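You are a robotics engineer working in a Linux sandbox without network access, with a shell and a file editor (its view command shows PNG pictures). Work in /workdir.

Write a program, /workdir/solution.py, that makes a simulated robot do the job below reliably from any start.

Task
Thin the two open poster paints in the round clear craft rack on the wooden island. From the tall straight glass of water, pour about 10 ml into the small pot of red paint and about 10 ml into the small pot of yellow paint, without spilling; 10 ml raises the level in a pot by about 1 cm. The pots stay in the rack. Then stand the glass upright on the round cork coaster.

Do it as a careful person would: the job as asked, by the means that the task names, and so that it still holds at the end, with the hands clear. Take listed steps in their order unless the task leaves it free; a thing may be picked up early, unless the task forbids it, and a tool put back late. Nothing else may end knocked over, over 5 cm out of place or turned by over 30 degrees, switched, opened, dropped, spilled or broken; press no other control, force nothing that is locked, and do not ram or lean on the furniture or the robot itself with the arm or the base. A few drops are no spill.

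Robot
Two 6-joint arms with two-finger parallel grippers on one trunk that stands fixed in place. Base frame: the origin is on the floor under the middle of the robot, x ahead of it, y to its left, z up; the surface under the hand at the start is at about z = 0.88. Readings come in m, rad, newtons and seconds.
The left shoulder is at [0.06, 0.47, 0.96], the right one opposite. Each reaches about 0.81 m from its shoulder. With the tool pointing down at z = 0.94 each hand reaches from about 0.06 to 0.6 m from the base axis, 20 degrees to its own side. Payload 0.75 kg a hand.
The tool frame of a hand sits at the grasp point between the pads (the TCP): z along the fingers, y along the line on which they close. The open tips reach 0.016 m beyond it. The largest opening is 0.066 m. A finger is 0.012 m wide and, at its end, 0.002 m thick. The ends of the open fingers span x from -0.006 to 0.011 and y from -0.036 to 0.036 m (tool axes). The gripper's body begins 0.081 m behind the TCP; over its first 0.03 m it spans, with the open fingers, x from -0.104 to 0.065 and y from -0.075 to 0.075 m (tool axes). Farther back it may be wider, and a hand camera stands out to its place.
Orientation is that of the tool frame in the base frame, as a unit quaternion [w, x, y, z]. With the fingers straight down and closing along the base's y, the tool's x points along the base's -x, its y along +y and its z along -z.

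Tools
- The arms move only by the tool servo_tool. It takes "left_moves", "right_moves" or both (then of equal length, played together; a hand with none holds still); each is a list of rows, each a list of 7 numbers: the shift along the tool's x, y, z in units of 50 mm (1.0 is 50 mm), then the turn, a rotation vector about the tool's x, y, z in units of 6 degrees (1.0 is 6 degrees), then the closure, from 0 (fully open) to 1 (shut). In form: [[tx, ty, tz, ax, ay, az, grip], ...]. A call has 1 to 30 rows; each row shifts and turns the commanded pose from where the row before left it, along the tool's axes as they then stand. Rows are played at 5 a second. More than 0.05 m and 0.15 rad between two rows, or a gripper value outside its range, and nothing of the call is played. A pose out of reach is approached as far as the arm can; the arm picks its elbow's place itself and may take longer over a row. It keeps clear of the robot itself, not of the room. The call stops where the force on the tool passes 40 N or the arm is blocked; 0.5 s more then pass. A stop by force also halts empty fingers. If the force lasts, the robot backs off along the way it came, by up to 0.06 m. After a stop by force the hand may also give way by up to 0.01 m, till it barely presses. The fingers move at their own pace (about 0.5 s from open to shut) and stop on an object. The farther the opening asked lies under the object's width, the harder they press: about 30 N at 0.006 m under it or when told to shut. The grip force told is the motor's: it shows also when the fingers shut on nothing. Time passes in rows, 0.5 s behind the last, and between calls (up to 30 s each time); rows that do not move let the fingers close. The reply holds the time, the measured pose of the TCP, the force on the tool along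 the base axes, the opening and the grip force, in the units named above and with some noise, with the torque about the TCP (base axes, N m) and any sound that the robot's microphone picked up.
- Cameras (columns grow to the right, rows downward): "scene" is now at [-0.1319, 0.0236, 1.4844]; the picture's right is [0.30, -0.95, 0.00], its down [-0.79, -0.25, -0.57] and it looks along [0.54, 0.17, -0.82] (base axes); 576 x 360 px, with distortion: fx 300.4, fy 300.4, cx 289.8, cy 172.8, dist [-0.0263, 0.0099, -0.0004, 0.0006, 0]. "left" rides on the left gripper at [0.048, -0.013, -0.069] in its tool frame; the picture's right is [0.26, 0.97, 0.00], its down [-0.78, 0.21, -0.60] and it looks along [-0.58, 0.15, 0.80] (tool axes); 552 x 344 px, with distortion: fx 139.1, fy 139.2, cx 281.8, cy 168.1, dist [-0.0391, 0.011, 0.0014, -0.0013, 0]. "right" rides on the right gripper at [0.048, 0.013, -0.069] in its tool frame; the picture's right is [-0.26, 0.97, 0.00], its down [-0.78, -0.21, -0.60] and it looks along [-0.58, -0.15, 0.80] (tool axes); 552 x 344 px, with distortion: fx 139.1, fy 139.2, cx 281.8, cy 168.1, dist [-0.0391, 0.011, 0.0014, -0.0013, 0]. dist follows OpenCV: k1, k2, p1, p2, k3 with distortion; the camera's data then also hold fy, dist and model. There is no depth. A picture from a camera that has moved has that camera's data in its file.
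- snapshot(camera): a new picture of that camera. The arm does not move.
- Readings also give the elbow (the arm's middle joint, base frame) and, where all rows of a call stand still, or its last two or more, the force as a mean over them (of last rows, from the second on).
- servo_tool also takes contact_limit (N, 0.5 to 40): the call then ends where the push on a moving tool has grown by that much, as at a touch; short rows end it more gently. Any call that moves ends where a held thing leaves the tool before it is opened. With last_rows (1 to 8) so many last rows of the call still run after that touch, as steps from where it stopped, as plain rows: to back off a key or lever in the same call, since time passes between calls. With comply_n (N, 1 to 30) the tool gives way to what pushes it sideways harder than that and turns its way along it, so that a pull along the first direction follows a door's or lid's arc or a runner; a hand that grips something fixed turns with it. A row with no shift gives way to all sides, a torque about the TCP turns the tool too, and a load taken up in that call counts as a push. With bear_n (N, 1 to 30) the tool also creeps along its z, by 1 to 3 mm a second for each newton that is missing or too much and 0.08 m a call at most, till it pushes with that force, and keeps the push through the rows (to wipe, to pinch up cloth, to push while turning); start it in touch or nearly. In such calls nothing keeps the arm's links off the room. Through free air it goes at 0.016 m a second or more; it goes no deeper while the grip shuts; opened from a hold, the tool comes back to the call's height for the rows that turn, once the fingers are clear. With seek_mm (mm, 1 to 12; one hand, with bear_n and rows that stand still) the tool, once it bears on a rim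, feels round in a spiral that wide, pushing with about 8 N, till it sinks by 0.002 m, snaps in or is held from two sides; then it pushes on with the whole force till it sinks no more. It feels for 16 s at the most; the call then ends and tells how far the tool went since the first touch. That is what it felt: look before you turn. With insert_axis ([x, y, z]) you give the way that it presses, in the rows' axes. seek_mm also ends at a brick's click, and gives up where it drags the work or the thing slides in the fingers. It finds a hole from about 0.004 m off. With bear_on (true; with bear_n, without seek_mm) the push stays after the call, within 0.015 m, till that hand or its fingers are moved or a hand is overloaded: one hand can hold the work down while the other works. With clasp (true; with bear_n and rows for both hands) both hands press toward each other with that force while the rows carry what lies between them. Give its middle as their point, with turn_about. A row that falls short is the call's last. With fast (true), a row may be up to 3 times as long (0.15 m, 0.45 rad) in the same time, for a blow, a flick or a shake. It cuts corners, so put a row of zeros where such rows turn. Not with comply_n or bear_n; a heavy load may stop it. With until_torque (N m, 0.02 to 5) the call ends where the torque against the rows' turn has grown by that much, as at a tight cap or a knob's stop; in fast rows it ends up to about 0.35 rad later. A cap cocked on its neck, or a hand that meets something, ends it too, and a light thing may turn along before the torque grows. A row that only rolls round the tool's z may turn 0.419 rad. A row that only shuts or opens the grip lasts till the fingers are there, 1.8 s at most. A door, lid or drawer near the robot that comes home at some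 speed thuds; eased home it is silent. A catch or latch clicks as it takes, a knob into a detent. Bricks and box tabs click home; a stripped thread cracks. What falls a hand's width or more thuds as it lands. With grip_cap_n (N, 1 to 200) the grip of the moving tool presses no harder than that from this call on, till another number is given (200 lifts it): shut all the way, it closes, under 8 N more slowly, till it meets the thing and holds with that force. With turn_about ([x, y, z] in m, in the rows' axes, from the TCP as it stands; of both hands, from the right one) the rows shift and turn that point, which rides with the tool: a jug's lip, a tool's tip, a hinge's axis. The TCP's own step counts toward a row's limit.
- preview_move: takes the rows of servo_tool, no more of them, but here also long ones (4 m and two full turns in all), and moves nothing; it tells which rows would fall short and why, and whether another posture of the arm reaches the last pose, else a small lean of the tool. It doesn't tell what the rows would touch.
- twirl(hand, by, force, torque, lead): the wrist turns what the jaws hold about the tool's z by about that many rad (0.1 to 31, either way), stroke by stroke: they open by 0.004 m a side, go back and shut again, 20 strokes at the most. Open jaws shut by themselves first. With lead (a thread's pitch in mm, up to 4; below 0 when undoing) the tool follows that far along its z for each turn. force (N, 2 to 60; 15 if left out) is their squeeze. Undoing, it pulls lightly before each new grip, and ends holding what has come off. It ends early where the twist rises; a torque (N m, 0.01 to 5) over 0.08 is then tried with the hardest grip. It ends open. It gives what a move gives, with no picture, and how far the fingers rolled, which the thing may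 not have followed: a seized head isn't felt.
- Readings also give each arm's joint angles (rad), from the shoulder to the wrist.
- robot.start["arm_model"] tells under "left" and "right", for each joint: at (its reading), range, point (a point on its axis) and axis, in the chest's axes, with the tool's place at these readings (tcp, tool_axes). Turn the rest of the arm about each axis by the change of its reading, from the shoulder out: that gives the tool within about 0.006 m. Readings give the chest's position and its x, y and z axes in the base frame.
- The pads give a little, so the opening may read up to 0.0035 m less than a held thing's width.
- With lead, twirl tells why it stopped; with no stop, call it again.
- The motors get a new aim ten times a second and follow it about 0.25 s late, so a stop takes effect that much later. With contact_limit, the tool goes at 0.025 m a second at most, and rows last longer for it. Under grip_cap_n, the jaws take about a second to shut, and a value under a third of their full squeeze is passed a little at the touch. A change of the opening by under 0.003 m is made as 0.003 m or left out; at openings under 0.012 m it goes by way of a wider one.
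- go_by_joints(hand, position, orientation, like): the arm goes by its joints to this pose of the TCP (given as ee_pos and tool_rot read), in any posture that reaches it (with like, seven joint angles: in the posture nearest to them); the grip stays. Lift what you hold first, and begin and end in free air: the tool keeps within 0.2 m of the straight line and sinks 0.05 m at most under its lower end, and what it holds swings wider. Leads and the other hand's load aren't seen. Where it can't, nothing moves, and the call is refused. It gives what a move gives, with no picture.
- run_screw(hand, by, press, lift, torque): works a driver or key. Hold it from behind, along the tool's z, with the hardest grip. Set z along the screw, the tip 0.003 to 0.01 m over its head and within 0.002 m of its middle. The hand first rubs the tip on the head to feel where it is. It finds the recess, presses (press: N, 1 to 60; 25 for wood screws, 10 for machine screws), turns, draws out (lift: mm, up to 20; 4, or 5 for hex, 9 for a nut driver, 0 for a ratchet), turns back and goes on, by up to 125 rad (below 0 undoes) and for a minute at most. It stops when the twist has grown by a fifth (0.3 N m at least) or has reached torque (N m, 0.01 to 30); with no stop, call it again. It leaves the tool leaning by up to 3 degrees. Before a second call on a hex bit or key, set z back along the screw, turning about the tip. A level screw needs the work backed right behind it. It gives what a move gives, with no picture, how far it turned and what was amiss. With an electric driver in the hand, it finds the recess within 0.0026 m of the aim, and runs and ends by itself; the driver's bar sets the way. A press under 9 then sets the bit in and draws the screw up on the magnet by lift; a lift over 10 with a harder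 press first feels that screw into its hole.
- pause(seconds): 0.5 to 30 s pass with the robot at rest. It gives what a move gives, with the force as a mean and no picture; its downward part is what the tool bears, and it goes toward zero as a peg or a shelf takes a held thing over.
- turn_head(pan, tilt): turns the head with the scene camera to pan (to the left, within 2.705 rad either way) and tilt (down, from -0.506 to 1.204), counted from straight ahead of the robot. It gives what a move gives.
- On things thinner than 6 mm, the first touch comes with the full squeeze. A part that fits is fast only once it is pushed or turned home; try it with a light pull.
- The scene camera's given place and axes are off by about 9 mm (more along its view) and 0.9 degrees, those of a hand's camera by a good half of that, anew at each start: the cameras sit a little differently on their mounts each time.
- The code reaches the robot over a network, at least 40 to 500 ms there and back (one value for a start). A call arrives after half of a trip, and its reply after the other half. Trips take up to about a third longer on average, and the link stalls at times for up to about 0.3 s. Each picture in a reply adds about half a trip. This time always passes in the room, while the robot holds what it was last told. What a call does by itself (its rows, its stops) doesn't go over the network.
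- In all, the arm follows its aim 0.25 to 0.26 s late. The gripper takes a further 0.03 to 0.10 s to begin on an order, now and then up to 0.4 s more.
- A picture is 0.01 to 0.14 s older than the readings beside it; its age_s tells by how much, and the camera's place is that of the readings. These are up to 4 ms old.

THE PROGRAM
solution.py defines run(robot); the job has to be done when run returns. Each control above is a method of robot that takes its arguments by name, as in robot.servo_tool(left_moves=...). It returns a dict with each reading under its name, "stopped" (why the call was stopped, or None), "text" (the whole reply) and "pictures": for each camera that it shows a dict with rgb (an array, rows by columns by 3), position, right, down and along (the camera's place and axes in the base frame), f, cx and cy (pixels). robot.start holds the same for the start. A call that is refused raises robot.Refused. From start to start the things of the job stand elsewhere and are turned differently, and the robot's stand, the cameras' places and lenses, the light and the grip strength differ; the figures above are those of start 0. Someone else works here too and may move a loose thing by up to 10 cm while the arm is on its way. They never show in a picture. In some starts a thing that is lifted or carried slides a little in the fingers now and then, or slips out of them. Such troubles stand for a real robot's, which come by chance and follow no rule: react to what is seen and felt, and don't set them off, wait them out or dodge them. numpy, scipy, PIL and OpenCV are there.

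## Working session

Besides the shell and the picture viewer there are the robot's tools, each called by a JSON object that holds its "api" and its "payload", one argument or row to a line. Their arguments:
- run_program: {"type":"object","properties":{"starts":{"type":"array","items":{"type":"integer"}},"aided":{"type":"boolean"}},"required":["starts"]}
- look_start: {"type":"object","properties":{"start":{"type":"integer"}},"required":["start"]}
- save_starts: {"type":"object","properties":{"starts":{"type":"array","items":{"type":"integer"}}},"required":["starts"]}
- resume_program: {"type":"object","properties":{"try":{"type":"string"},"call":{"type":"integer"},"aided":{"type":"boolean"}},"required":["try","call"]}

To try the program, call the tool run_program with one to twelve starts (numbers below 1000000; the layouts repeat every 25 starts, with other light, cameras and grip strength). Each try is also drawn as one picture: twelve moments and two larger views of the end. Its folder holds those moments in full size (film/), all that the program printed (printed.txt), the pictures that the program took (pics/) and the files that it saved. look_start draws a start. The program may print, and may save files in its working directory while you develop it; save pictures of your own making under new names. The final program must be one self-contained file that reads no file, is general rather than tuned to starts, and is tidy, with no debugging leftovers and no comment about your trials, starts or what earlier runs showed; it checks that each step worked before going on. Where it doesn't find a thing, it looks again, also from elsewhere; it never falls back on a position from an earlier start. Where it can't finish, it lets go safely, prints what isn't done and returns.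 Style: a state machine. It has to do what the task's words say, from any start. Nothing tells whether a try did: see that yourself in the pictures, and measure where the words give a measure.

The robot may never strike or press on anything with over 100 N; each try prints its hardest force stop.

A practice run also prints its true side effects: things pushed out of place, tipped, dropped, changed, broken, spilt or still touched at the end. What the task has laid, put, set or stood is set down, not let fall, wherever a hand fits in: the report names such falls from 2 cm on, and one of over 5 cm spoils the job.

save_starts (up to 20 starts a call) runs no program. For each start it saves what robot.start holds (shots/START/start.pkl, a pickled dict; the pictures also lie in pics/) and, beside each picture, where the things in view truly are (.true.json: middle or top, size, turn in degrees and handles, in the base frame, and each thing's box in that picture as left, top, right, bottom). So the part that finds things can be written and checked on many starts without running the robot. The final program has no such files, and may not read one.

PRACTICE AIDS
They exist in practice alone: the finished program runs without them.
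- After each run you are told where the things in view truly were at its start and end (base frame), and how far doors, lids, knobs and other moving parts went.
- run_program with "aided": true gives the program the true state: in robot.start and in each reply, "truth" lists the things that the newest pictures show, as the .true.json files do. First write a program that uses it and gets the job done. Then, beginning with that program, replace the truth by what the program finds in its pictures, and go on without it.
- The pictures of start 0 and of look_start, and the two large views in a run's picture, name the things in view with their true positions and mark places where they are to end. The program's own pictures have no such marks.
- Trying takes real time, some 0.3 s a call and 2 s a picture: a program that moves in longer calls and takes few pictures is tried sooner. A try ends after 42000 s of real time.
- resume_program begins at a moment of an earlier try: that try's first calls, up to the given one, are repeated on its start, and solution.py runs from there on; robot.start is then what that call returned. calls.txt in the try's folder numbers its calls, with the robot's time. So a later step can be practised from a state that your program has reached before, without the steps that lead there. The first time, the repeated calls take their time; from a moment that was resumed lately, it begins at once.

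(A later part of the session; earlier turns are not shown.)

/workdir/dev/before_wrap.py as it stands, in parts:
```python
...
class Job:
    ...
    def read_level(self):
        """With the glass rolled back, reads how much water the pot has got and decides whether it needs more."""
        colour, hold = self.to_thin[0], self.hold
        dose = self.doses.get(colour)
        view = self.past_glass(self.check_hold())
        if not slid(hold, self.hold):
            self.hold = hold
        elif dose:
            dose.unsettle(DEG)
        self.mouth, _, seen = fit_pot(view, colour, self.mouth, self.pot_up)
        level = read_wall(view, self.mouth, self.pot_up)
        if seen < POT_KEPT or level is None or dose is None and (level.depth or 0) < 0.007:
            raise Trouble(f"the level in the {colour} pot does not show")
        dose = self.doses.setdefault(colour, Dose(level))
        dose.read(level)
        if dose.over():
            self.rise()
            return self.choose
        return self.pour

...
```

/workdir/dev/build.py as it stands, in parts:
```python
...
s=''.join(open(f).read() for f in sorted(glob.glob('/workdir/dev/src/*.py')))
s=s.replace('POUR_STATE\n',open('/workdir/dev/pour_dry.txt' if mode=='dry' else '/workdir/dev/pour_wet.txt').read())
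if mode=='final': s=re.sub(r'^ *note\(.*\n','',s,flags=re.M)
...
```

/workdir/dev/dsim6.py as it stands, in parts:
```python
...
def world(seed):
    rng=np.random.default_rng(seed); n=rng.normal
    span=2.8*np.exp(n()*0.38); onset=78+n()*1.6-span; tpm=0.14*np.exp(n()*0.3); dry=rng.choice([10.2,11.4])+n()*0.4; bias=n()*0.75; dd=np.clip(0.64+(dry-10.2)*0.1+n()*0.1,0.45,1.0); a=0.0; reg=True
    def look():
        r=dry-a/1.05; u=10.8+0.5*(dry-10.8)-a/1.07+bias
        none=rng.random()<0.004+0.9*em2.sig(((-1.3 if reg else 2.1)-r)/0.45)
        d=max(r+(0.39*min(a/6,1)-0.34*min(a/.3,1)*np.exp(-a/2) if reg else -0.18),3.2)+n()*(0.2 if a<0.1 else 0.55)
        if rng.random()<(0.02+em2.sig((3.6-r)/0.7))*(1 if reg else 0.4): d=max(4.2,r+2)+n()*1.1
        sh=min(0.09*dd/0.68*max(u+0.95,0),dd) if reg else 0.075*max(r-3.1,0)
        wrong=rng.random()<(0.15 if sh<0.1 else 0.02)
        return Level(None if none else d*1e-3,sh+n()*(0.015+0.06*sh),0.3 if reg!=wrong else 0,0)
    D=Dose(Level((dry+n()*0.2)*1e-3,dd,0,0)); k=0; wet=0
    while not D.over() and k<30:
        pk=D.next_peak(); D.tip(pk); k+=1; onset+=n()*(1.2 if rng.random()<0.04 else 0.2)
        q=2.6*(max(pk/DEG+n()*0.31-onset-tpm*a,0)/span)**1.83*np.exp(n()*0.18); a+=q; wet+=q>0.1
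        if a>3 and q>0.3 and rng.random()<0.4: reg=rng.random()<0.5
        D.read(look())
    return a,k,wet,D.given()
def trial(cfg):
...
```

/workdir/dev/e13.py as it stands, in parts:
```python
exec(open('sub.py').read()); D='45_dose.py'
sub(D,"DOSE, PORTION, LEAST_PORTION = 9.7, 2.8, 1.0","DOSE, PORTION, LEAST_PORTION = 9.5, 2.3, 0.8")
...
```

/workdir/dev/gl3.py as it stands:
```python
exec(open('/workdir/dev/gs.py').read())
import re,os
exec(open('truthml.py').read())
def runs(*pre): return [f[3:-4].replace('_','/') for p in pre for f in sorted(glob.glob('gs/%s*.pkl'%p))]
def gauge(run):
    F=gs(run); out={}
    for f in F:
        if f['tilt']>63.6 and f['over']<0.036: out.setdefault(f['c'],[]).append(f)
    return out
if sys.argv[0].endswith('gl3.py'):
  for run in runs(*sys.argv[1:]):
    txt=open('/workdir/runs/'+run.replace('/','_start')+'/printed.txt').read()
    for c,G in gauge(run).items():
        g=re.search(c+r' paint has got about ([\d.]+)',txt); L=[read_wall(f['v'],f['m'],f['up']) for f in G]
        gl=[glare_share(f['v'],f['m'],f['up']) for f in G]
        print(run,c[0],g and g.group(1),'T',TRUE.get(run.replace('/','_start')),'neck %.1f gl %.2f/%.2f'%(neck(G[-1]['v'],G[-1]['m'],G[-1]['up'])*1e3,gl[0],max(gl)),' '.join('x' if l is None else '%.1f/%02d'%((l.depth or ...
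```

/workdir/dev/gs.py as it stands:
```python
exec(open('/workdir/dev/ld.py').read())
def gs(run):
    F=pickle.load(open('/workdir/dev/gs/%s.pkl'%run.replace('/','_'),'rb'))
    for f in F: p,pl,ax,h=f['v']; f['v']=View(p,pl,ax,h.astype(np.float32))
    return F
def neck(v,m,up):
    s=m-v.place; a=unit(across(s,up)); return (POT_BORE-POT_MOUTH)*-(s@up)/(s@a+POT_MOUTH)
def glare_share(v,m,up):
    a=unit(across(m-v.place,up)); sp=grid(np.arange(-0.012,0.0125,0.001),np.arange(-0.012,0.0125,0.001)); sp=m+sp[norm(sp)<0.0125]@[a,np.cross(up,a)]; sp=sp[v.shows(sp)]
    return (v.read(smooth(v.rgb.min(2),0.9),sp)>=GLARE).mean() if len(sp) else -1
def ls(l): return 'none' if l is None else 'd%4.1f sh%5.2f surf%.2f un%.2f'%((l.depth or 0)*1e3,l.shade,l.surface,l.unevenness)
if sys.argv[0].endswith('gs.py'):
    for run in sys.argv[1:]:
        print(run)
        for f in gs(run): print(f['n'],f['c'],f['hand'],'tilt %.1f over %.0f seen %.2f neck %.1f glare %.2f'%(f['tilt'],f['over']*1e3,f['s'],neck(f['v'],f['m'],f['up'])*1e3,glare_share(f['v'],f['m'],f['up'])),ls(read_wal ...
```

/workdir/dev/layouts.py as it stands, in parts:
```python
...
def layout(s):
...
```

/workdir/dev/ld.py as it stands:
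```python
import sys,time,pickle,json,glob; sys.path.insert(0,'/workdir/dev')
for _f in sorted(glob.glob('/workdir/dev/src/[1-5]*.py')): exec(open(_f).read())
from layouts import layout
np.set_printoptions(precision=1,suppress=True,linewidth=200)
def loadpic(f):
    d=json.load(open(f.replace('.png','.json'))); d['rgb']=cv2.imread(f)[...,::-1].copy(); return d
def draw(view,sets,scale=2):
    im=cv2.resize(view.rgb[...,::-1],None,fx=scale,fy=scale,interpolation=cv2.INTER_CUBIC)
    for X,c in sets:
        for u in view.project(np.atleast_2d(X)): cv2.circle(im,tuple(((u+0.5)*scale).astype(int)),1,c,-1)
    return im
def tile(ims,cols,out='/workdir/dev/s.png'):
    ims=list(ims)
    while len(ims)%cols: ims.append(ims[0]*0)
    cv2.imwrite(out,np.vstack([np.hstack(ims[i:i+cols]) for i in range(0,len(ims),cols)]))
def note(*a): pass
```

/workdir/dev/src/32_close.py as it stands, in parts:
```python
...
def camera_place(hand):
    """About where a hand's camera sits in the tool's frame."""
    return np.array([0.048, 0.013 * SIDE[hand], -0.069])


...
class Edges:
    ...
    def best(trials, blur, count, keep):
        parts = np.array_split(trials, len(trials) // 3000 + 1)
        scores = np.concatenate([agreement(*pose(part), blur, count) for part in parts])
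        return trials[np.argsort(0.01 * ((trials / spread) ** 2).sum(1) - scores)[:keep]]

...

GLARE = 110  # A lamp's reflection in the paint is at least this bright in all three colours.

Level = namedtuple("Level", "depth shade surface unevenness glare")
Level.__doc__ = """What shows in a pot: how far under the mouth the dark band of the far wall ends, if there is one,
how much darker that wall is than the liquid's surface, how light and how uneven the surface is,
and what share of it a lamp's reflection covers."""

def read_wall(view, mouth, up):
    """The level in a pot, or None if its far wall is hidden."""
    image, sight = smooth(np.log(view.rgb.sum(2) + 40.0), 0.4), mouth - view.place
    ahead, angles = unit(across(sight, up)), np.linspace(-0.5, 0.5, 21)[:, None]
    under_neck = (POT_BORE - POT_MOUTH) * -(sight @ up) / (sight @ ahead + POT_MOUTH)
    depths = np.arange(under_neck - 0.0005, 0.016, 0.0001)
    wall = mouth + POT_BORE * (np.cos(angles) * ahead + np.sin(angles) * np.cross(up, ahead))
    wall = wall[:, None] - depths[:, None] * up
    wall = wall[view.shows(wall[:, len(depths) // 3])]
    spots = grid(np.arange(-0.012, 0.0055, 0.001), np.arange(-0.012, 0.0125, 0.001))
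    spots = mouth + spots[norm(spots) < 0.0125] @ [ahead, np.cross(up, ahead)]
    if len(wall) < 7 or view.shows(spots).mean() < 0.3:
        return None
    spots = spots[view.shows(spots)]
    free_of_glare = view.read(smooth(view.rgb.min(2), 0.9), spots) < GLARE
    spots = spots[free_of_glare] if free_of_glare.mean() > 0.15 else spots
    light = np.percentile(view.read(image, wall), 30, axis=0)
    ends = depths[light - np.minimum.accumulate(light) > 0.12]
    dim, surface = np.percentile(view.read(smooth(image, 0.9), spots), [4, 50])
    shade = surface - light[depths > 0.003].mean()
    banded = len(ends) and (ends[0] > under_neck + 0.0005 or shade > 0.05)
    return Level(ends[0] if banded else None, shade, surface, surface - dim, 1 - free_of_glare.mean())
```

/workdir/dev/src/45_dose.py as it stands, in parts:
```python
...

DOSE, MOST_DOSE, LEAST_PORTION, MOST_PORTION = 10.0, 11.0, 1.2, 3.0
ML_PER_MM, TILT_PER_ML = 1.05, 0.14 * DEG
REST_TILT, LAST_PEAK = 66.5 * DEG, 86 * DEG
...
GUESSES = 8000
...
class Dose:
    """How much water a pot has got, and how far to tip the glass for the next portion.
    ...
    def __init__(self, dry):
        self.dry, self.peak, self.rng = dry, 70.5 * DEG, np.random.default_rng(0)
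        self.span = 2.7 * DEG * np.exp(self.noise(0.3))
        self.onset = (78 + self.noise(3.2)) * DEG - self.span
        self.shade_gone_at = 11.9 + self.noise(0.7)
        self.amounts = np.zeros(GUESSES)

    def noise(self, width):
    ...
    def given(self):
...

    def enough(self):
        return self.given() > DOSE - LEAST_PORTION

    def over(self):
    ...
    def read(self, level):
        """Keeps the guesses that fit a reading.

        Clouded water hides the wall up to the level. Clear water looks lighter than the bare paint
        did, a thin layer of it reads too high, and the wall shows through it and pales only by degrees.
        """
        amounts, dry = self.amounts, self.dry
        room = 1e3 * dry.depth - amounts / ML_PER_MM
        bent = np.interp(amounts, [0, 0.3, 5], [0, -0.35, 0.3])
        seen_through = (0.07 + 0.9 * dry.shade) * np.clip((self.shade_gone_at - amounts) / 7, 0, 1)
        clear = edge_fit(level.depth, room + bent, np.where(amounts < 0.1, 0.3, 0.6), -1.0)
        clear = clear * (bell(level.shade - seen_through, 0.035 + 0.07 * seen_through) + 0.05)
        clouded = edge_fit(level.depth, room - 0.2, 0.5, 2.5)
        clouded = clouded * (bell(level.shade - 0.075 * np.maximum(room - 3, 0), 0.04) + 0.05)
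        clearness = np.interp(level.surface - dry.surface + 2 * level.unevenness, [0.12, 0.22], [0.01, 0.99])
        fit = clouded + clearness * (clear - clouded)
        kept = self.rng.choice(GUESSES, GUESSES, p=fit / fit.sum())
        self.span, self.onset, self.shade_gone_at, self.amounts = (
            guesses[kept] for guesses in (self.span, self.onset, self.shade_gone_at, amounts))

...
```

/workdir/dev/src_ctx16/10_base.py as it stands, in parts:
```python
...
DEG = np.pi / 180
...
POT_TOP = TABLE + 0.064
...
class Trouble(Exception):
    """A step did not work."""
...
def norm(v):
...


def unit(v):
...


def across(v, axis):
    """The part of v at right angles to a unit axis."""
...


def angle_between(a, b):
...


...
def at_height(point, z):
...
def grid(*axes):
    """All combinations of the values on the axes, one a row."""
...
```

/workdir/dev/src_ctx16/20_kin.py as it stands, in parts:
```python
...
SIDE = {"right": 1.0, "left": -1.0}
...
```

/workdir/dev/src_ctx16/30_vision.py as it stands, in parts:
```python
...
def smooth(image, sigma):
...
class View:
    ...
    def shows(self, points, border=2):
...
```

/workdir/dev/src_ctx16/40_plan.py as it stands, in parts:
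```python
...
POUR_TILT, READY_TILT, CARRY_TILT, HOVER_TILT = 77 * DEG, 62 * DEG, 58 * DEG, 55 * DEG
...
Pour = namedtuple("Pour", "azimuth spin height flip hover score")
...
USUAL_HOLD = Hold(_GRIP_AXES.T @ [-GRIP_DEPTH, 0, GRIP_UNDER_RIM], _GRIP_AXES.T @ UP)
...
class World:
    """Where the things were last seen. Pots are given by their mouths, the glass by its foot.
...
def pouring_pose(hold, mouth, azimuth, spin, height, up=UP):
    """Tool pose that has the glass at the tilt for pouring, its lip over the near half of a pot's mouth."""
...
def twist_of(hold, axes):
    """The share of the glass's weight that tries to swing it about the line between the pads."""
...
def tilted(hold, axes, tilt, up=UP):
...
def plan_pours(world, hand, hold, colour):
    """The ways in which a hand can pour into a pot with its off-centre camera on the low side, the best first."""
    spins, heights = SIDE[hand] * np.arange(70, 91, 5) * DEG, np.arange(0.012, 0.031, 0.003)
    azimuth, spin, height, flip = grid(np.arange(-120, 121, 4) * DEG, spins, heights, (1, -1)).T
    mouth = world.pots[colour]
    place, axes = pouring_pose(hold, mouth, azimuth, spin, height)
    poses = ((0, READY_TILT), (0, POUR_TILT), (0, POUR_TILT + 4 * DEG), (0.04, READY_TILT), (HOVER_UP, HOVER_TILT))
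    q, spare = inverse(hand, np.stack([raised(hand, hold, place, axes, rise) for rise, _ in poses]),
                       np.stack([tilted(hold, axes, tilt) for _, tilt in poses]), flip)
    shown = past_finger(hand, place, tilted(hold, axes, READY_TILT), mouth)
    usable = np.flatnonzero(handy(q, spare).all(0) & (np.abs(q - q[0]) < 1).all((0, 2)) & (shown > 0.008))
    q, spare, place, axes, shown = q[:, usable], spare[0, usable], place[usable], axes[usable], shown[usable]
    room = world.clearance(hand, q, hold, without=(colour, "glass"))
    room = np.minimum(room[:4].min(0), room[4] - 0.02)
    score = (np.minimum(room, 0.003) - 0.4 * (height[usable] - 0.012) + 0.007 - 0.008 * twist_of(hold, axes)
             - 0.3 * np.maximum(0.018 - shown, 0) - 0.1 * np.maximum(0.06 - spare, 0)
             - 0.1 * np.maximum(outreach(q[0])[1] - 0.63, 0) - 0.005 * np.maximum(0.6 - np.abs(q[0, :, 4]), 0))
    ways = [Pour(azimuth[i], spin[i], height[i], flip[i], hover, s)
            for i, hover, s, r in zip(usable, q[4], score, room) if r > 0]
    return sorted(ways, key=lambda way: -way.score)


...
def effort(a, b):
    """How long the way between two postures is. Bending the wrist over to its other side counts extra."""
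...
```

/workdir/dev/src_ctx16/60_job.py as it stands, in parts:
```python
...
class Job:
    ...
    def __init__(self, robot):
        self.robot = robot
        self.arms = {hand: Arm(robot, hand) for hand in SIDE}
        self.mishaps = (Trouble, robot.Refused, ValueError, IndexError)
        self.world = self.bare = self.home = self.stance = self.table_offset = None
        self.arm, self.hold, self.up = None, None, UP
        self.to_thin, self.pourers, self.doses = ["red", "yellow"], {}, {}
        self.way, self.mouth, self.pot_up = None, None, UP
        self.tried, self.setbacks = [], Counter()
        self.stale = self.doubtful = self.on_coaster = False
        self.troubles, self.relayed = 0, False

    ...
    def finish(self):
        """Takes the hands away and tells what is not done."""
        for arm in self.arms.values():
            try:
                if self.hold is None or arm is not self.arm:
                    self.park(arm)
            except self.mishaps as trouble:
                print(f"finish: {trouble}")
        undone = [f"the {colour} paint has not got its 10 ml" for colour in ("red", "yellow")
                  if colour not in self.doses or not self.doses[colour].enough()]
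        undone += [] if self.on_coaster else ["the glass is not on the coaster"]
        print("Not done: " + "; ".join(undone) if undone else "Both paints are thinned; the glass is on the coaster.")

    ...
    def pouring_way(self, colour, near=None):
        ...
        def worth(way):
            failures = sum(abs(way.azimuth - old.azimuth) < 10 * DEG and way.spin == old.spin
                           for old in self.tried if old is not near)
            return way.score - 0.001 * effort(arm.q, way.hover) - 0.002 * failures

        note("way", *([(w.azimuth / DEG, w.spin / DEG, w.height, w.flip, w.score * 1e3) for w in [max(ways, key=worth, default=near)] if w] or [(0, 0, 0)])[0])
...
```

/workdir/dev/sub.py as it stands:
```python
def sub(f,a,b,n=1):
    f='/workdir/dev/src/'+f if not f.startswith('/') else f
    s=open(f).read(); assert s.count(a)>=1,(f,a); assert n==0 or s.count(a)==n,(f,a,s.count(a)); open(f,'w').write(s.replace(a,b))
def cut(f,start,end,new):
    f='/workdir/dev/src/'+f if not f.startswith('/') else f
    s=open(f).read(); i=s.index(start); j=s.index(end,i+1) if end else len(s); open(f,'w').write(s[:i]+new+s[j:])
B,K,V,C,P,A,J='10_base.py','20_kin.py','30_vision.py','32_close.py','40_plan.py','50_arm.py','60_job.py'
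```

View /workdir/dev/s.png

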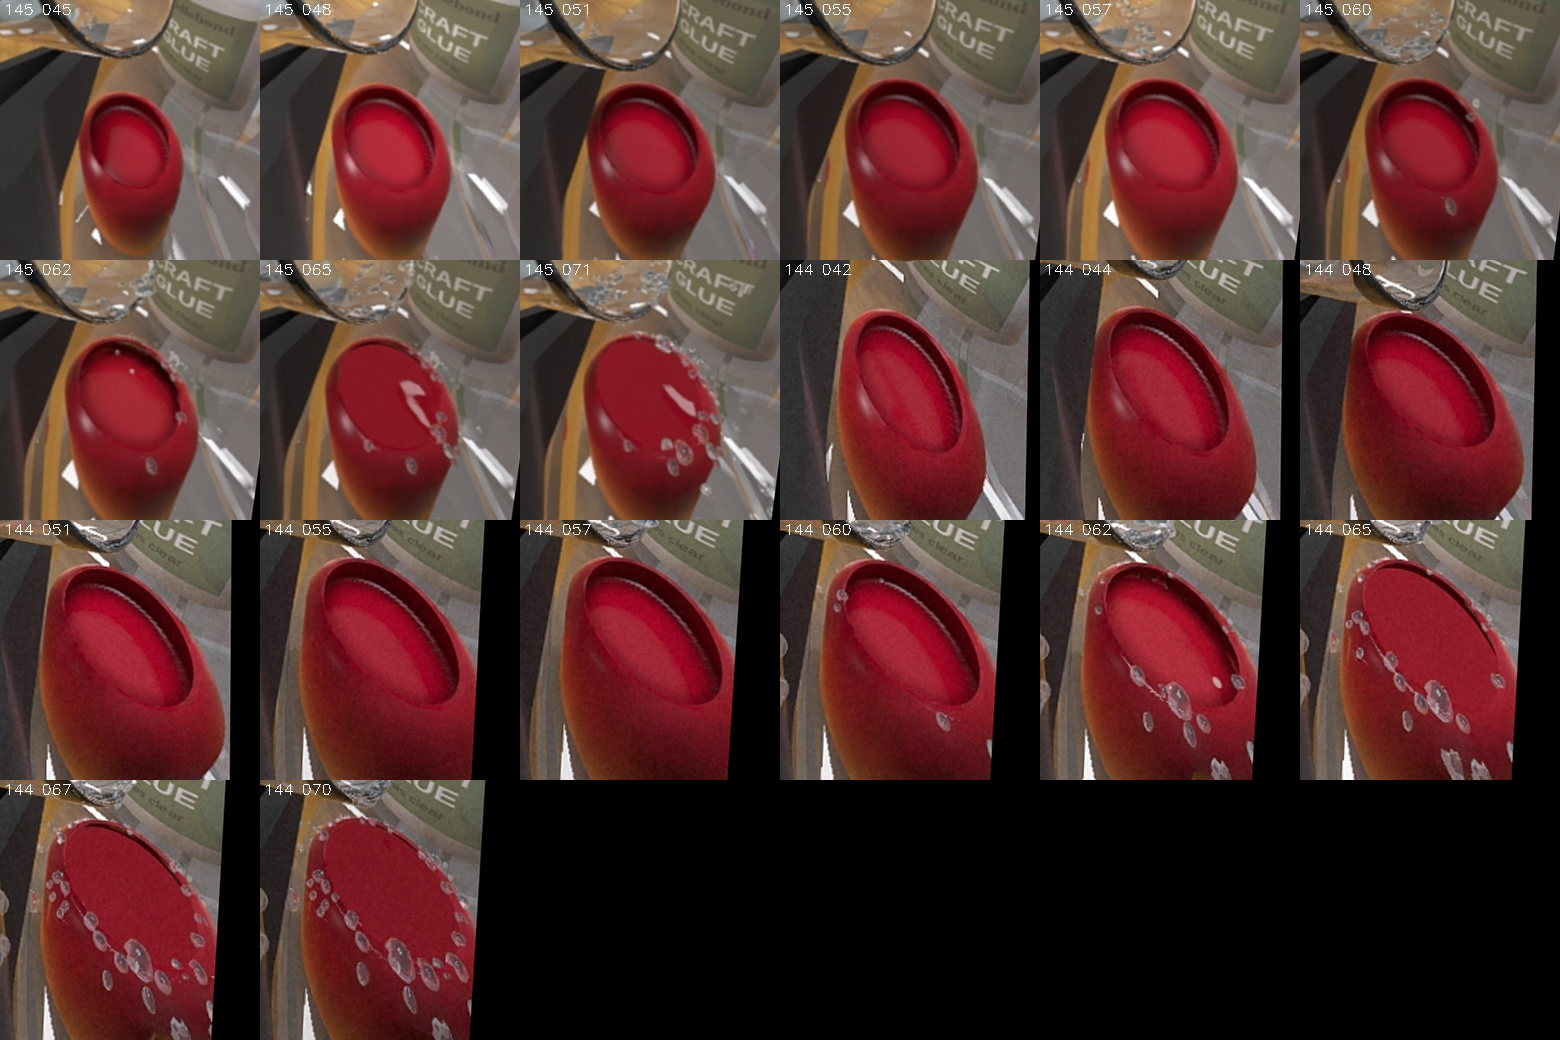

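```bash
cd /workdir/dev; cat > e16b.py <<'E'
exec(open('sub.py').read())
D='45_dose.py'
sub(D,'''DOSE, MOST_DOSE, LEAST_PORTION, MOST_PORTION = 10.0, 11.0, 1.2, 3.0
''','''DOSE, MOST_DOSE, ENOUGH, ENOUGH_UNSEEN, TOO_MUCH = 10.0, 11.0, 8.8, 8.0, 13.5
LEAST_PORTION, MOST_PORTION = 1.2, 3.0
''')
sub(D,'''        self.amounts = np.zeros(GUESSES)
''','''        self.amounts, self.level = np.zeros(GUESSES), dry
''')
sub(D,'''        return self.given() > DOSE - LEAST_PORTION
''','''        """A level that has risen out of sight is near the brim, so less is risked then."""
        return self.given() > (ENOUGH if self.level.depth else ENOUGH_UNSEEN)

    def right(self):
        return self.enough() and self.given() < TOO_MUCH
''')
sub(D,'''        amounts, dry = self.amounts, self.dry
''','''        amounts, dry, self.level = self.amounts, self.dry, level
''')
sub(J,'''has not got its 10 ml" for colour in ("red", "yellow")
                  if colour not in self.doses or not self.doses[colour].enough()]''','''has not got about 10 ml" for colour in ("red", "yellow")
                  if colour not in self.doses or not self.doses[colour].right()]''')
E
python e16b.py
sed -i 's/(-1.3 if reg else 2.1)/(-1.3 if reg else 2.5)/; s/0.3 if reg!=wrong else 0,0)/0.3 if reg!=wrong else 0,0,0)/; s/\*1e-3,dd,0,0))/*1e-3,dd,0,0,0))/' dsim6.py
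time python dsim6.py "[dict(ENOUGH_UNSEEN=8.8),dict(ENOUGH_UNSEEN=8.0),dict(ENOUGH_UNSEEN=7.5),dict(ENOUGH_UNSEEN=8.0,ENOUGH=8.5)]"; cat plantest.py | head -30; sed -n 1,60p src/40_plan.py
```

```text
flag 1.0 dose 7.7 sum 8.7 [8.8] mean 9.69 sd 1.47  <7 1.3% <8 8.4% >12 6.5% >13 2.6% >14 1.1% cycles 6.9 wet 4.6
flag 1.0 dose 7.7 sum 8.7 [8.0] mean 9.68 sd 1.47  <7 1.3% <8 8.5% >12 6.5% >13 2.6% >14 1.1% cycles 6.9 wet 4.6
flag 1.0 dose 7.7 sum 8.7 [7.5] mean 9.68 sd 1.47  <7 1.3% <8 8.5% >12 6.5% >13 2.6% >14 1.1% cycles 6.9 wet 4.6
flag 0.6 dose 7.6 sum 8.2 [8.0, 8.5] mean 9.44 sd 1.46  <7 1.7% <8 11.9% >12 4.9% >13 2.1% >14 1.0% cycles 6.7 wet 4.4
exec(open('/workdir/dev/ld.py').read())
for s in range(25):
    L=layout(s); w=World({c:at_height(L[c],POT_TOP) for c in('red','yellow')},0); G=at_height(L['glass'],TABLE); w.coaster=at_height(L['coaster'],COASTER_TOP)
    out=[]; t=time.time()
    for h,c in(('right','red'),('left','red'),('right','yellow')):
        P=plan_pours(w,h,USUAL_HOLD,c)
        if P:
            p=P[0]; pl,ax=pouring_pose(USUAL_HOLD,w.pots[c],p.azimuth,p.spin,p.height)
            Q=[inverse(h,pl,tilted(USUAL_HOLD,ax,t_),p.flip)[0] for t_ in (READY_TILT,POUR_TILT,POUR_TILT+4*DEG)]; room=w.clearance(h,np.array(Q),USUAL_HOLD,(c,)).min()
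        out.append('%s%s '%(h[0],c[0])+('%4d %3d h%2d r%2d v%2d o%2d %4.1f'%(p.azimuth/DEG,p.spin/DEG,p.height*1e3+.1,room*1e3,past_finger(h,pl,tilted(USUAL_HOLD,ax,READY_TILT),w.pots[c])*1e3,outreach(Q[0])[1]*100,p.score*1e3) if P else ' '*29))
    for h,f in(('right',G),('left',G),('right',w.coaster)):
        S=plan_stances(w,h,USUAL_HOLD,f)
        out.append(h[0]+' '+('%4d %2d'%(S[0].azimuth/DEG,S[0].score*1e3) if S else ' '*7))
    print('%2d'%s,'|'.join(out),'%.1f'%(time.time()-t))
# ---------------------------------------------------------------- planning

GRIP_PITCH, GRIP_UNDER_RIM, GRIP_DEPTH = 12 * DEG, 0.04, 0.003
POUR_TILT, READY_TILT, CARRY_TILT, HOVER_TILT = 77 * DEG, 62 * DEG, 58 * DEG, 55 * DEG
LIP_BACK = 0.006
HOVER_UP, LIFT, STAND_OFF = 0.12, 0.1, 0.07
ROUTE_MARGIN, MOST_TWIST, AXES_ERROR = 0.045, 0.4, 3 * DEG

Hold = namedtuple("Hold", "rim axis")
Hold.__doc__ = "The middle of the glass's rim and the glass's axis, in the tool's frame."
Stance = namedtuple("Stance", "azimuth flip before above score")
Stance.__doc__ = "A way to take or set down the glass, with the postures at the stand-off and over the spot."
Pour = namedtuple("Pour", "azimuth spin height flip hover score")
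Pour.__doc__ = "A way to pour: where the glass points, how it is spun on its axis, the lip's height over the pot."

_GRIP_AXES = side_grip_axes(0.0, GRIP_PITCH)
USUAL_HOLD = Hold(_GRIP_AXES.T @ [-GRIP_DEPTH, 0, GRIP_UNDER_RIM], _GRIP_AXES.T @ UP)


def slid(before, now):
    return norm(now.rim - before.rim) > 0.003 or angle_between(now.axis, before.axis) > 4 * DEG


def fit_to_carry(hold):
    return hold.rim @ hold.axis > 0.02


def fit_to_pour(hold):
    """Whether the glass still sits in the fingers nearly as it is meant to."""
    under_rim = hold.rim @ hold.axis
    return (angle_between(hold.axis, USUAL_HOLD.axis) < 10 * DEG and 0.03 < under_rim < 0.052
            and norm(across(hold.rim, hold.axis) - across(USUAL_HOLD.rim, USUAL_HOLD.axis)) < 0.01)


def hand_points(hand, closed_by=0.0):
    """Points on the fingers, the gripper's body, the camera and its bracket, in the tool's frame."""
    fingers = ((16, -1, 9, 36), (5, -5, 11, 39), (-5, -9, 13, 43), (-20, -14, 17, 50), (-33, -19, 25, 56),
               (-45, -23, 24, 58), (-60, -20, 18, 58))
    points = [(x, s * (y - closed_by), z) for z, x0, x1, y in fingers for x in (x0, x1) for s in (1, -1)]
    points += [(x, y, z) for x in (-17, 15) for y in (-75, 75) for z in (-72, -95)]
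    points += [(x, 13 * SIDE[hand] + y, z) for x, z in ((52, -60), (63, -72)) for y in (-10, 10)]
    points += [(x, y, z) for x, z in ((-105, -108), (-99, -90), (-75, -130), (-60, -85)) for y in (-28, 0, 28)]
    return np.array(points) * 1e-3


def glass_points(hold):
    depths = (0.0, 0.012, 0.024, 0.036, 0.048, 0.06, 0.075, 0.1, GLASS_HEIGHT)
    return np.vstack([circle(hold.rim - d * hold.axis, hold.axis, GLASS_RADIUS, 20)[0] for d in depths])


def post_distance(points, centre, radius, top):
    """Distance from an upright cylinder that stands on the table."""
    out, over = norm(points[..., :2] - centre[:2]) - radius, points[..., 2] - top
    return np.hypot(np.maximum(out, 0), np.maximum(over, 0)) + np.minimum(np.maximum(out, over), 0)


class World:
    """Where the things were last seen. Pots are given by their mouths, the glass by its foot.

    The head's camera and each arm have errors of their own, so `shift` moves everything
real	0m20.275s
user	0m39.040s
sys	0m0.145s
```

```bash
cd /workdir/dev; sed -e 's/^def trial.*/def trial_(cfg):/' -e '/^from multiprocessing/,$d' -e 's/k=0; wet=0$/k=0; wet=0; H=[]/' -e 's/        D.read(look())/        D.read(look()); H.append((round(q,1),round(D.given(),1)))/' -e 's/return a,k,wet,D.given()/return a,H,span/' dsim6.py > dsim7.py; cat >> dsim7.py <<'E'
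for s in range(1400):
    a,H,span=world(s)
    if a>13.7 or a<6.6: print('%.1f span %.1f'%(a,span),' '.join('%.1f(%.1f)'%h for h in H[-6:]))
E
python dsim7.py; python dsim6.py "[dict(STEP_WHEN_DRY=1.8*DEG,MOST_PORTION=3.0),dict(STEP_WHEN_DRY=1.4*DEG,MOST_PORTION=3.0),dict(STEP_WHEN_DRY=1.4*DEG,MOST_PORTION=2.5),dict(STEP_WHEN_DRY=1.8*DEG,MOST_PORTION=2.5),dict(STEP_WHEN_DRY=1.2*DEG,MOST_PORTION=2.5),dict(STEP_WHEN_DRY=1.4*DEG,MOST_PORTION=2.0)]"
```

```text
15.5 span 2.4 0.0(0.0) 0.8(0.8) 1.8(2.4) 4.9(7.1) 4.6(8.2) 3.4(10.9)
6.5 span 4.8 0.0(0.1) 0.3(0.2) 0.8(0.9) 1.3(0.8) 4.0(10.4)
15.9 span 2.3 1.1(0.9) 3.9(5.3) 2.9(8.1) 1.4(7.0) 2.8(7.9) 3.9(10.0)
14.1 span 1.9 0.0(0.1) 0.3(0.1) 3.6(3.5) 2.9(6.1) 5.8(8.8) 1.3(11.5)
16.9 span 2.0 0.0(0.0) 0.1(0.8) 2.6(2.3) 14.1(12.0)
6.3 span 4.1 0.0(0.0) 0.0(0.0) 0.2(0.1) 0.6(0.8) 1.6(2.3) 3.9(9.0)
6.6 span 2.6 0.0(0.1) 0.0(0.3) 0.0(0.1) 1.3(0.6) 3.4(5.6) 1.9(8.8)
13.8 span 3.0 0.0(0.0) 0.2(0.0) 2.8(1.8) 2.4(5.8) 3.1(8.2) 5.3(10.8)
6.6 span 1.3 0.0(0.0) 0.0(0.1) 2.9(2.2) 3.6(7.3) 0.1(8.4) 0.1(8.8)
19.1 span 1.8 0.0(0.1) 0.4(0.2) 6.0(2.7) 6.3(7.5) 3.1(7.9) 3.3(13.3)
19.4 span 1.4 0.0(0.0) 0.0(0.2) 0.0(0.4) 19.4(18.1)
14.8 span 1.4 0.0(0.0) 0.0(0.0) 5.5(1.3) 9.3(12.4)
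13.9 span 3.8 0.0(0.0) 0.0(0.1) 0.9(1.1) 2.0(1.8) 3.1(6.8) 7.9(10.9)
6.6 span 3.8 0.3(0.7) 1.0(2.3) 2.5(4.7) 1.9(6.8) 0.9(10.8)
6.2 span 1.6 0.0(0.0) 6.0(5.6) 0.0(7.3) 0.0(8.0) 0.0(8.5) 0.2(8.8)
14.3 span 1.1 0.0(0.0) 0.0(0.0) 0.0(0.0) 1.1(0.1) 13.2(13.3)
6.5 span 4.0 1.6(2.1) 0.7(3.8) 1.4(4.9) 2.7(10.0)
6.2 span 5.0 0.0(0.1) 0.3(0.3) 1.4(2.3) 1.8(4.6) 2.7(9.5)
14.8 span 1.6 0.0(0.0) 0.0(0.0) 0.0(0.0) 0.1(0.1) 3.9(2.8) 10.8(11.3)
13.9 span 1.0 0.0(0.0) 0.0(0.0) 0.0(0.0) 1.2(0.7) 12.5(7.3) 0.2(13.5)
15.2 span 2.5 0.0(0.1) 0.0(0.3) 1.5(0.5) 4.8(2.7) 4.7(8.4) 4.2(12.3)
19.6 span 1.9 0.0(0.0) 0.0(0.1) 0.0(0.1) 1.3(0.8) 7.0(6.3) 11.2(12.9)
15.1 span 1.9 0.0(0.0) 0.3(0.0) 3.4(2.2) 4.7(8.3) 2.8(8.8) 3.9(12.9)
14.1 span 1.8 2.7(3.6) 4.4(7.9) 0.1(8.0) 0.7(8.2) 0.9(8.5) 4.4(12.5)
6.1 span 6.5 0.4(0.7) 0.6(2.4) 1.3(3.6) 1.9(5.0) 1.1(7.2) 0.7(10.1)
14.7 span 1.7 0.0(0.0) 0.0(0.0) 1.0(0.5) 2.5(2.4) 3.5(6.3) 7.8(9.0)
14.0 span 2.2 0.0(0.0) 0.1(0.1) 2.4(1.0) 4.3(2.9) 5.4(6.6) 1.7(9.3)
15.1 span 1.6 0.0(0.0) 0.1(0.1) 7.8(7.5) 7.2(12.7)
16.2 span 1.7 0.0(0.0) 0.0(0.0) 2.8(0.5) 13.4(11.8)
14.0 span 1.9 0.0(0.0) 0.0(0.1) 0.1(0.1) 6.2(5.3) 4.9(8.1) 2.8(9.6)
flag 1.0 dose 7.7 sum 8.7 [1.8, 3.0] mean 9.68 sd 1.47  <7 1.3% <8 8.5% >12 6.5% >13 2.6% >14 1.1% cycles 6.9 wet 4.6
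flag 1.7 dose 7.9 sum 9.6 [1.4, 3.0] mean 9.67 sd 1.51  <7 1.1% <8 8.4% >12 5.8% >13 2.9% >14 1.3% cycles 7.9 wet 4.8
flag 2.9 dose 8.4 sum 11.3 [1.4, 2.5] mean 9.62 sd 1.42  <7 1.6% <8 8.6% >12 4.6% >13 2.6% >14 1.4% cycles 8.3 wet 5.2
flag 1.7 dose 9.1 sum 10.9 [1.8, 2.5] mean 9.63 sd 1.50  <7 2.1% <8 9.4% >12 5.7% >13 2.5% >14 1.5% cycles 7.2 wet 4.9
flag 3.6 dose 7.3 sum 10.9 [1.2, 2.5] mean 9.64 sd 1.39  <7 1.4% <8 8.4% >12 5.3% >13 2.3% >14 1.1% cycles 9.0 wet 5.3
flag 6.4 dose 9.7 sum 16.1 [1.4, 2.0] mean 9.60 sd 1.41  <7 2.1% <8 8.9% >12 5.1% >13 2.7% >14 1.2% cycles 8.8 wet 5.7
```

```bash
cd /workdir/dev; cat > q2.py <<'E'
exec(open('/workdir/dev/gl3.py').read())
for s in (2,12,9):
    L=layout(s); w=World({c:at_height(L[c],POT_TOP) for c in('red','yellow')},0)
    for h in SIDE:
        P=plan_pours(w,h,USUAL_HOLD,'yellow'); best={}
        for p in P: best.setdefault(round(p.azimuth/DEG),p)
        o=[]
        for a in sorted(best)[::2]:
            p=best[a]; pl,ax=pouring_pose(USUAL_HOLD,w.pots['yellow'],p.azimuth,p.spin,p.height); ax=tilted(USUAL_HOLD,ax,66.5*DEG); d=unit(w.pots['yellow']-pl-ax@camera_place(h))
            o.append('%d:h%d s%.0f (%.0f,%.0f)'%(a,p.height*1e3+.1,p.score*1e3,np.arctan2(d[1],d[0])/DEG,np.arcsin(-d[2])/DEG))
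        print(s,h,' '.join(o))
# directions of glare in all gauge and aim frames
for run in ('039/227','037/212','035/212','038/212','039/234'):
    print(run)
    for f in gs(run):
        if f['c']=='yellow' and f['s']>0.3:
            d=unit(f['m']-f['v'].place); print('  %d(%.0f,%.0f)%.2f'%(f['n'],np.arctan2(d[1],d[0])/DEG,np.arcsin(-d[2])/DEG,glare_share(f['v'],f['m'],f['up'])),end='')
    print()
E
python q2.py; cat ../runs/037_start212/printed.txt
```

```text
2 right -24:h30 s-5 (77,48) -16:h30 s-3 (85,48) -8:h18 s2 (89,50) 0:h15 s4 (97,48) 8:h15 s5 (104,51)
2 left 56:h27 s2 (-42,51) 64:h15 s6 (-32,51) 72:h12 s7 (-24,50) 80:h15 s6 (-17,48) 88:h15 s6 (-9,48) 96:h15 s5 (-2,46)
12 right -32:h30 s-1 (66,52) -24:h30 s0 (77,48) -16:h21 s2 (80,54) -8:h18 s5 (88,53) 0:h15 s6 (97,48) 8:h15 s6 (104,51)
12 left 
9 right -28:h30 s-0 (71,50) -20:h30 s1 (81,48) -12:h21 s4 (84,54) -4:h15 s6 (93,48) 4:h15 s6 (101,48)
9 left 48:h21 s2 (-48,54) 56:h21 s3 (-40,54) 64:h15 s6 (-32,51) 72:h12 s7 (-24,50) 80:h15 s6 (-17,48) 88:h15 s6 (-9,48) 96:h15 s5 (-2,46)
039/227
  149(89,73)0.41  151(95,72)0.49  154(95,71)0.48  157(97,69)0.50  160(96,70)0.52  162(96,69)0.52  164(96,69)0.53  166(95,69)0.76  168(97,68)0.53  171(104,64)0.43  176(99,69)0.52  178(100,69)0.62  181(100,70)0.77  279(-6,62)0.00  281(-11,59)0.00  284(-12,56)0.00
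037/212
  82(104,71)0.69  84(104,68)0.60  87(104,67)0.54  90(104,65)0.47  92(103,64)0.44  95(104,64)0.43  97(104,64)0.43  99(104,65)0.63  102(104,65)0.47  104(104,65)0.52  106(104,64)0.49  109(104,65)0.54  264(89,60)0.21  266(88,56)0.01  268(87,52)0.00
035/212
  116(96,65)0.57  118(97,64)0.52  120(97,59)0.23  124(97,58)0.13  126(98,57)0.11  128(98,57)0.13  131(98,58)0.12  133(99,58)0.13  135(98,58)0.13  137(99,58)0.13  140(99,58)0.15  142(99,58)0.15  144(99,58)0.13  146(99,58)0.15
038/212
  172(103,67)0.57  230(94,60)0.25  232(94,57)0.06  235(94,53)0.00  238(94,51)0.00  241(94,51)0.00  243(95,51)0.00  245(94,51)0.00  247(94,51)0.00  249(94,51)0.00  251(94,51)0.00  311(100,67)0.89  313(101,63)0.41  316(99,59)0.19  319(100,58)0.14  321(100,58)0.12  323(100,58)0.07  325(99,58)0.09
039/234
  155(102,67)0.49  157(105,65)0.29  159(104,62)0.15  162(105,60)0.06  164(105,59)0.04  167(105,59)0.04  169(105,59)0.05  171(105,59)0.02  173(105,59)0.00  175(105,59)0.00
The red paint has got about 9.2 ml.
pour: the lip is no longer over the yellow pot
aim: the yellow pot was lost from sight
aim: the yellow pot was lost from sight
aim: the hand's camera does not show the yellow pot
aim: the right hand's grip does not serve for the yellow pot
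aim: the yellow pot was lost from sight
aim: the glass slid in the fingers
aim: the glass slid in the fingers
aim: the right hand's grip does not serve for the yellow pot
aim: the left hand's grip does not serve for the yellow pot
stand_aside: the place for the glass is too near the table's edge
aim: the hand's camera does not show the yellow pot
aim: the glass slid in the fingers
aim: the glass slid in the fingers
aim: the glass slid in the fingers
aim: the hand's camera does not show the yellow pot
Not done: the yellow paint has not got its 10 ml; the glass is not on the coaster
```

```bash
cd /workdir/dev; cat > q3.py <<'E'
exec(open('/workdir/dev/gl3.py').read())
R=[]
for run in runs('03'):
    for c,G in gauge(run).items():
        for k,f in enumerate(G):
            v,m,up=f['v'],f['m'],f['up']; l=read_wall(v,m,up)
            if l is None or f['s']<0.2: continue
            a=unit(across(m-v.place,up)); sp=grid(np.arange(-0.012,0.0055,0.001),np.arange(-0.012,0.0125,0.001)); sp=m+sp[norm(sp)<0.0125]@[a,np.cross(up,a)]; sp=sp[v.shows(sp)]
            b=v.read(smooth(v.rgb.min(2),0.9),sp); d=unit(m-v.place)
            R.append((run,c,k,l.glare,np.percentile(b,65),np.arcsin(-d@up)/DEG,f['s'],f['over']*1e3))
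pickle.dump(R,open('q3.pkl','wb'))
seen={}
for r in R: seen.setdefault(r[:2],[]).append(r[3:])
for k,x in sorted(seen.items(),key=lambda kv:-max(y[1] for y in kv[1]))[:14]:
    x=np.array(x); print(k,'glare first %.2f max %.2f  p65 max %.0f elev %.0f seen0 %.2f over %.0f'%(x[0,0],x[:,0].max(),x[:,1].max(),np.median(x[:,2]),x[0,3],np.median(x[:,4])))
X=np.array([[np.median(np.array(x)[:,2]),x[0][3],np.median(np.array(x)[:,4])] for x in seen.values()]); print(len(X)); print(np.percentile(X,[0,5,25,50,75,90,95,98,100],axis=0).T.round(2).tolist())
E
python q3.py
```

```text
('039/227', 'yellow') glare first 0.77 max 0.96  p65 max 230 elev 65 seen0 0.46 over 29
('037/212', 'yellow') glare first 0.62 max 0.83  p65 max 211 elev 65 seen0 0.67 over 28
('035/223', 'yellow') glare first 0.00 max 0.03  p65 max 102 elev 50 seen0 0.71 over 17
('038/147', 'red') glare first 0.00 max 0.12  p65 max 94 elev 53 seen0 0.58 over 17
('034/208', 'red') glare first 0.00 max 0.04  p65 max 92 elev 49 seen0 0.66 over 20
('035/212', 'red') glare first 0.00 max 0.05  p65 max 84 elev 58 seen0 0.62 over 19
('035/216', 'yellow') glare first 0.00 max 0.02  p65 max 81 elev 42 seen0 0.63 over 13
('035/222', 'red') glare first 0.00 max 0.02  p65 max 77 elev 50 seen0 0.63 over 18
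('032/145', 'yellow') glare first 0.00 max 0.01  p65 max 75 elev 50 seen0 0.69 over 11
('039/232', 'red') glare first 0.00 max 0.01  p65 max 73 elev 47 seen0 0.69 over 21
('035/222', 'yellow') glare first 0.00 max 0.00  p65 max 73 elev 49 seen0 0.70 over 21
('034/200', 'yellow') glare first 0.00 max 0.04  p65 max 72 elev 45 seen0 0.65 over 19
('039/232', 'yellow') glare first 0.00 max 0.01  p65 max 72 elev 47 seen0 0.70 over 20
('039/233', 'red') glare first 0.00 max 0.01  p65 max 71 elev 51 seen0 0.65 over 20
107
[[41.99, 45.62, 49.57, 52.09, 54.73, 57.2, 58.62, 60.68, 64.92], [0.46, 0.57, 0.63, 0.66, 0.69, 0.71, 0.72, 0.73, 0.77], [10.73, 12.05, 15.16, 17.78, 19.67, 21.43, 22.47, 26.26, 28.98]]
```

```bash
cd /workdir/dev; cat > e16c.py <<'E'
exec(open('sub.py').read())
sub(C,'''GLARE = 110  # A lamp's reflection in the paint is at least this bright in all three colours.
''','''GLARE, DAZZLE = 110, 150  # How bright in all three colours a lamp's reflection is at its fringe and within it.
''')
sub(C,'"depth shade surface unevenness glare"','"depth shade surface unevenness dazzling"')
sub(C,"and what share of it a lamp's reflection covers.","and whether a lamp's reflection covers too much of it to trust all that.")
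sub(C,'''    free_of_glare = view.read(smooth(view.rgb.min(2), 0.9), spots) < GLARE
    spots = spots[free_of_glare] if free_of_glare.mean() > 0.15 else spots
''','''    white = view.read(smooth(view.rgb.min(2), 0.9), spots)
    spots = spots[white < GLARE] if (white < GLARE).mean() > 0.15 else spots
''')
sub(C,"surface - dim, 1 - free_of_glare.mean())","surface - dim, (white > DAZZLE).mean() > 0.35)")
sub(P,'''Pour = namedtuple("Pour", "azimuth spin height flip hover score")
Pour.__doc__ = "A way to pour: where the glass points, how it is spun on its axis, the lip's height over the pot."
''','''Pour = namedtuple("Pour", "azimuth spin height flip hover sight score")
Pour.__doc__ = """A way to pour: where the glass points, how it is spun on its axis, the lip's height over the pot,
the posture high above it, and the hand camera's line of sight into the pot."""
''')
sub(P,'''    score = (np.minimum(room, 0.003) - 0.4 * (height[usable] - 0.012) + 0.007 - 0.008 * twist_of(hold, axes)
             - 0.3 * np.maximum(0.018 - shown, 0) - 0.1 * np.maximum(0.06 - spare, 0)
''','''    sight = unit(mouth - place - tilted(hold, axes, READY_TILT) @ camera_place(hand))
    steepness = np.arcsin(-sight[:, 2])
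    score = (np.minimum(room, 0.003) - 0.4 * (height[usable] - 0.012) + 0.007 - 0.008 * twist_of(hold, axes)
             - 0.3 * np.maximum(0.018 - shown, 0) - 0.02 * np.maximum(steepness - 57 * DEG, 0)
             - 0.1 * np.maximum(0.06 - spare, 0)
''')
sub(P,'''    ways = [Pour(azimuth[i], spin[i], height[i], flip[i], hover, s)
            for i, hover, s, r in zip(usable, q[4], score, room) if r > 0]
''','''    ways = [Pour(azimuth[i], spin[i], height[i], flip[i], *rest)
            for i, r, *rest in zip(usable, room, q[4], sight, score) if r > 0]
''')
sub(J,'''        self.tried, self.setbacks = [], Counter()
''','''        self.tried, self.dazzling_sights, self.setbacks = [], [], Counter()
''')
sub(J,'''            return way.score - 0.001 * effort(arm.q, way.hover) - 0.002 * failures
''','''            dazzle = sum(max(20 * DEG - angle_between(way.sight, sight), 0) for sight in self.dazzling_sights)
            return way.score - 0.001 * effort(arm.q, way.hover) - 0.002 * failures - 0.03 * dazzle
''')
t=open('pour_wet.txt').read()
a='''        dose = self.doses.setdefault(colour, Dose(level))
'''
assert a in t
open('pour_wet.txt','w').write(t.replace(a,'''        if level.dazzling:
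            self.dazzling_sights.append(self.way.sight)
            raise Trouble(f"a lamp's reflection hides the level in the {colour} pot")
'''+a))
E
python e16c.py; cat > q4.py <<'E'
exec(open('/workdir/dev/gl3.py').read())
for run in runs('03'):
    for c,G in gauge(run).items():
        L=[read_wall(f['v'],f['m'],f['up']) for f in G]
        if any(l and l.dazzling for l in L): print(run,c,[l and bool(l.dazzling) for l in L])
for s in range(25):
    L=layout(s); w=World({c:at_height(L[c],POT_TOP) for c in('red','yellow')},0); o=[]
    for h,c in(('right','red'),('left','red'),('right','yellow'),('left','yellow')):
        P=plan_pours(w,h,USUAL_HOLD,c); o.append('%4d sp%3d h%2d e%2d s%4.1f'%(P[0].azimuth/DEG,P[0].spin/DEG,P[0].height*1e3+.1,np.arcsin(-P[0].sight[2])/DEG,P[0].score*1e3) if P else ' '*25)
    print('%2d'%s,' | '.join(o))
E
python q4.py
```

```text
037/212 yellow [True, True, True, True, True, True, True, True]
039/227 yellow [True, True, True, True, True, True, True, True, True, True, True, True, False]
 0                           |   -4 sp-70 h15 e53 s 6.1 |    4 sp 75 h15 e50 s 6.1 |   72 sp-70 h12 e52 s 7.2
 1                           |   -4 sp-70 h15 e53 s 6.1 |    4 sp 75 h15 e50 s 6.1 |   72 sp-70 h12 e52 s 7.2
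 2                           |   -4 sp-70 h18 e54 s 4.9 |    4 sp 75 h15 e50 s 4.7 |   72 sp-70 h12 e52 s 7.2
 3                           |   -4 sp-70 h15 e53 s 6.1 |    4 sp 75 h15 e50 s 6.1 |   72 sp-70 h12 e52 s 7.2
 4  -96 sp 75 h18 e52 s 5.6 |   -4 sp-70 h15 e53 s 6.1 |    4 sp 75 h15 e50 s 6.1 |                          
 5                           |   -4 sp-70 h15 e53 s 6.1 |    4 sp 75 h15 e50 s 6.1 |   72 sp-70 h12 e52 s 7.2
 6                           |   -4 sp-70 h15 e53 s 6.1 |    4 sp 75 h15 e50 s 6.1 |   72 sp-70 h12 e52 s 7.1
 7  -64 sp 75 h18 e52 s 2.9 |   -4 sp-70 h15 e53 s 6.1 |    4 sp 75 h15 e50 s 6.1 |   72 sp-70 h12 e52 s 5.6
 8  -96 sp 75 h18 e52 s 5.6 |   -4 sp-70 h15 e53 s 6.1 |    4 sp 75 h15 e50 s 6.1 |                          
 9  -64 sp 75 h18 e52 s 2.3 |   -4 sp-70 h15 e53 s 6.1 |    4 sp 75 h15 e50 s 6.1 |   72 sp-70 h12 e52 s 7.2
10                           |   -4 sp-70 h15 e53 s 6.1 |    4 sp 75 h15 e50 s 6.1 |   72 sp-70 h12 e52 s 7.2
11  -68 sp 75 h18 e52 s 2.4 |   -4 sp-70 h15 e53 s 6.1 |    4 sp 75 h15 e50 s 6.1 |   52 sp-70 h21 e55 s-3.3
12  -96 sp 75 h18 e52 s 5.6 |   -4 sp-70 h15 e53 s 6.1 |    4 sp 75 h15 e50 s 6.1 |                          
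13                           |   -4 sp-70 h15 e53 s 6.1 |    4 sp 75 h15 e50 s 6.1 |   72 sp-70 h12 e52 s 7.2
14  -16 sp 70 h30 e58 s-8.7 |   -4 sp-75 h12 e49 s 7.5 |    4 sp 75 h15 e50 s 6.1 |   72 sp-70 h12 e52 s 4.9
15                           |   -4 sp-70 h15 e53 s 6.1 |    4 sp 75 h15 e50 s 6.1 |   72 sp-70 h12 e52 s 7.2
16                           |   -4 sp-70 h15 e53 s 6.1 |    4 sp 75 h15 e50 s 6.1 |   72 sp-70 h12 e52 s 4.8
17                           |   12 sp-80 h24 e52 s 3.8 |    4 sp 75 h15 e50 s 6.1 |   72 sp-70 h12 e52 s 7.2
18  -92 sp 75 h18 e52 s 5.6 |   -4 sp-70 h15 e53 s 6.1 |    4 sp 75 h15 e50 s 6.1 |                          
19  -68 sp 75 h18 e52 s 1.5 |   -4 sp-70 h15 e53 s 6.1 |    4 sp 75 h15 e50 s 6.1 |                          
20  -84 sp 75 h18 e52 s 5.6 |   -4 sp-70 h15 e53 s 6.1 |    4 sp 75 h15 e50 s 6.1 |   64 sp-70 h15 e53 s 1.0
21                           |   -4 sp-70 h15 e53 s 6.1 |    4 sp 75 h15 e50 s 6.1 |   72 sp-70 h12 e52 s 7.2
22                           |   20 sp-75 h18 e52 s 5.6 |    0 sp 80 h18 e49 s 5.8 |   72 sp-70 h12 e52 s 7.2
23  -84 sp 75 h18 e52 s 5.6 |    0 sp-75 h18 e52 s 5.6 |    4 sp 75 h15 e50 s 6.1 |   72 sp-70 h12 e52 s 7.2
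24                           |    4 sp-70 h18 e54 s 4.6 |   -4 sp 75 h15 e50 s-0.8 |   76 sp-70 h12 e52 s 6.7
```

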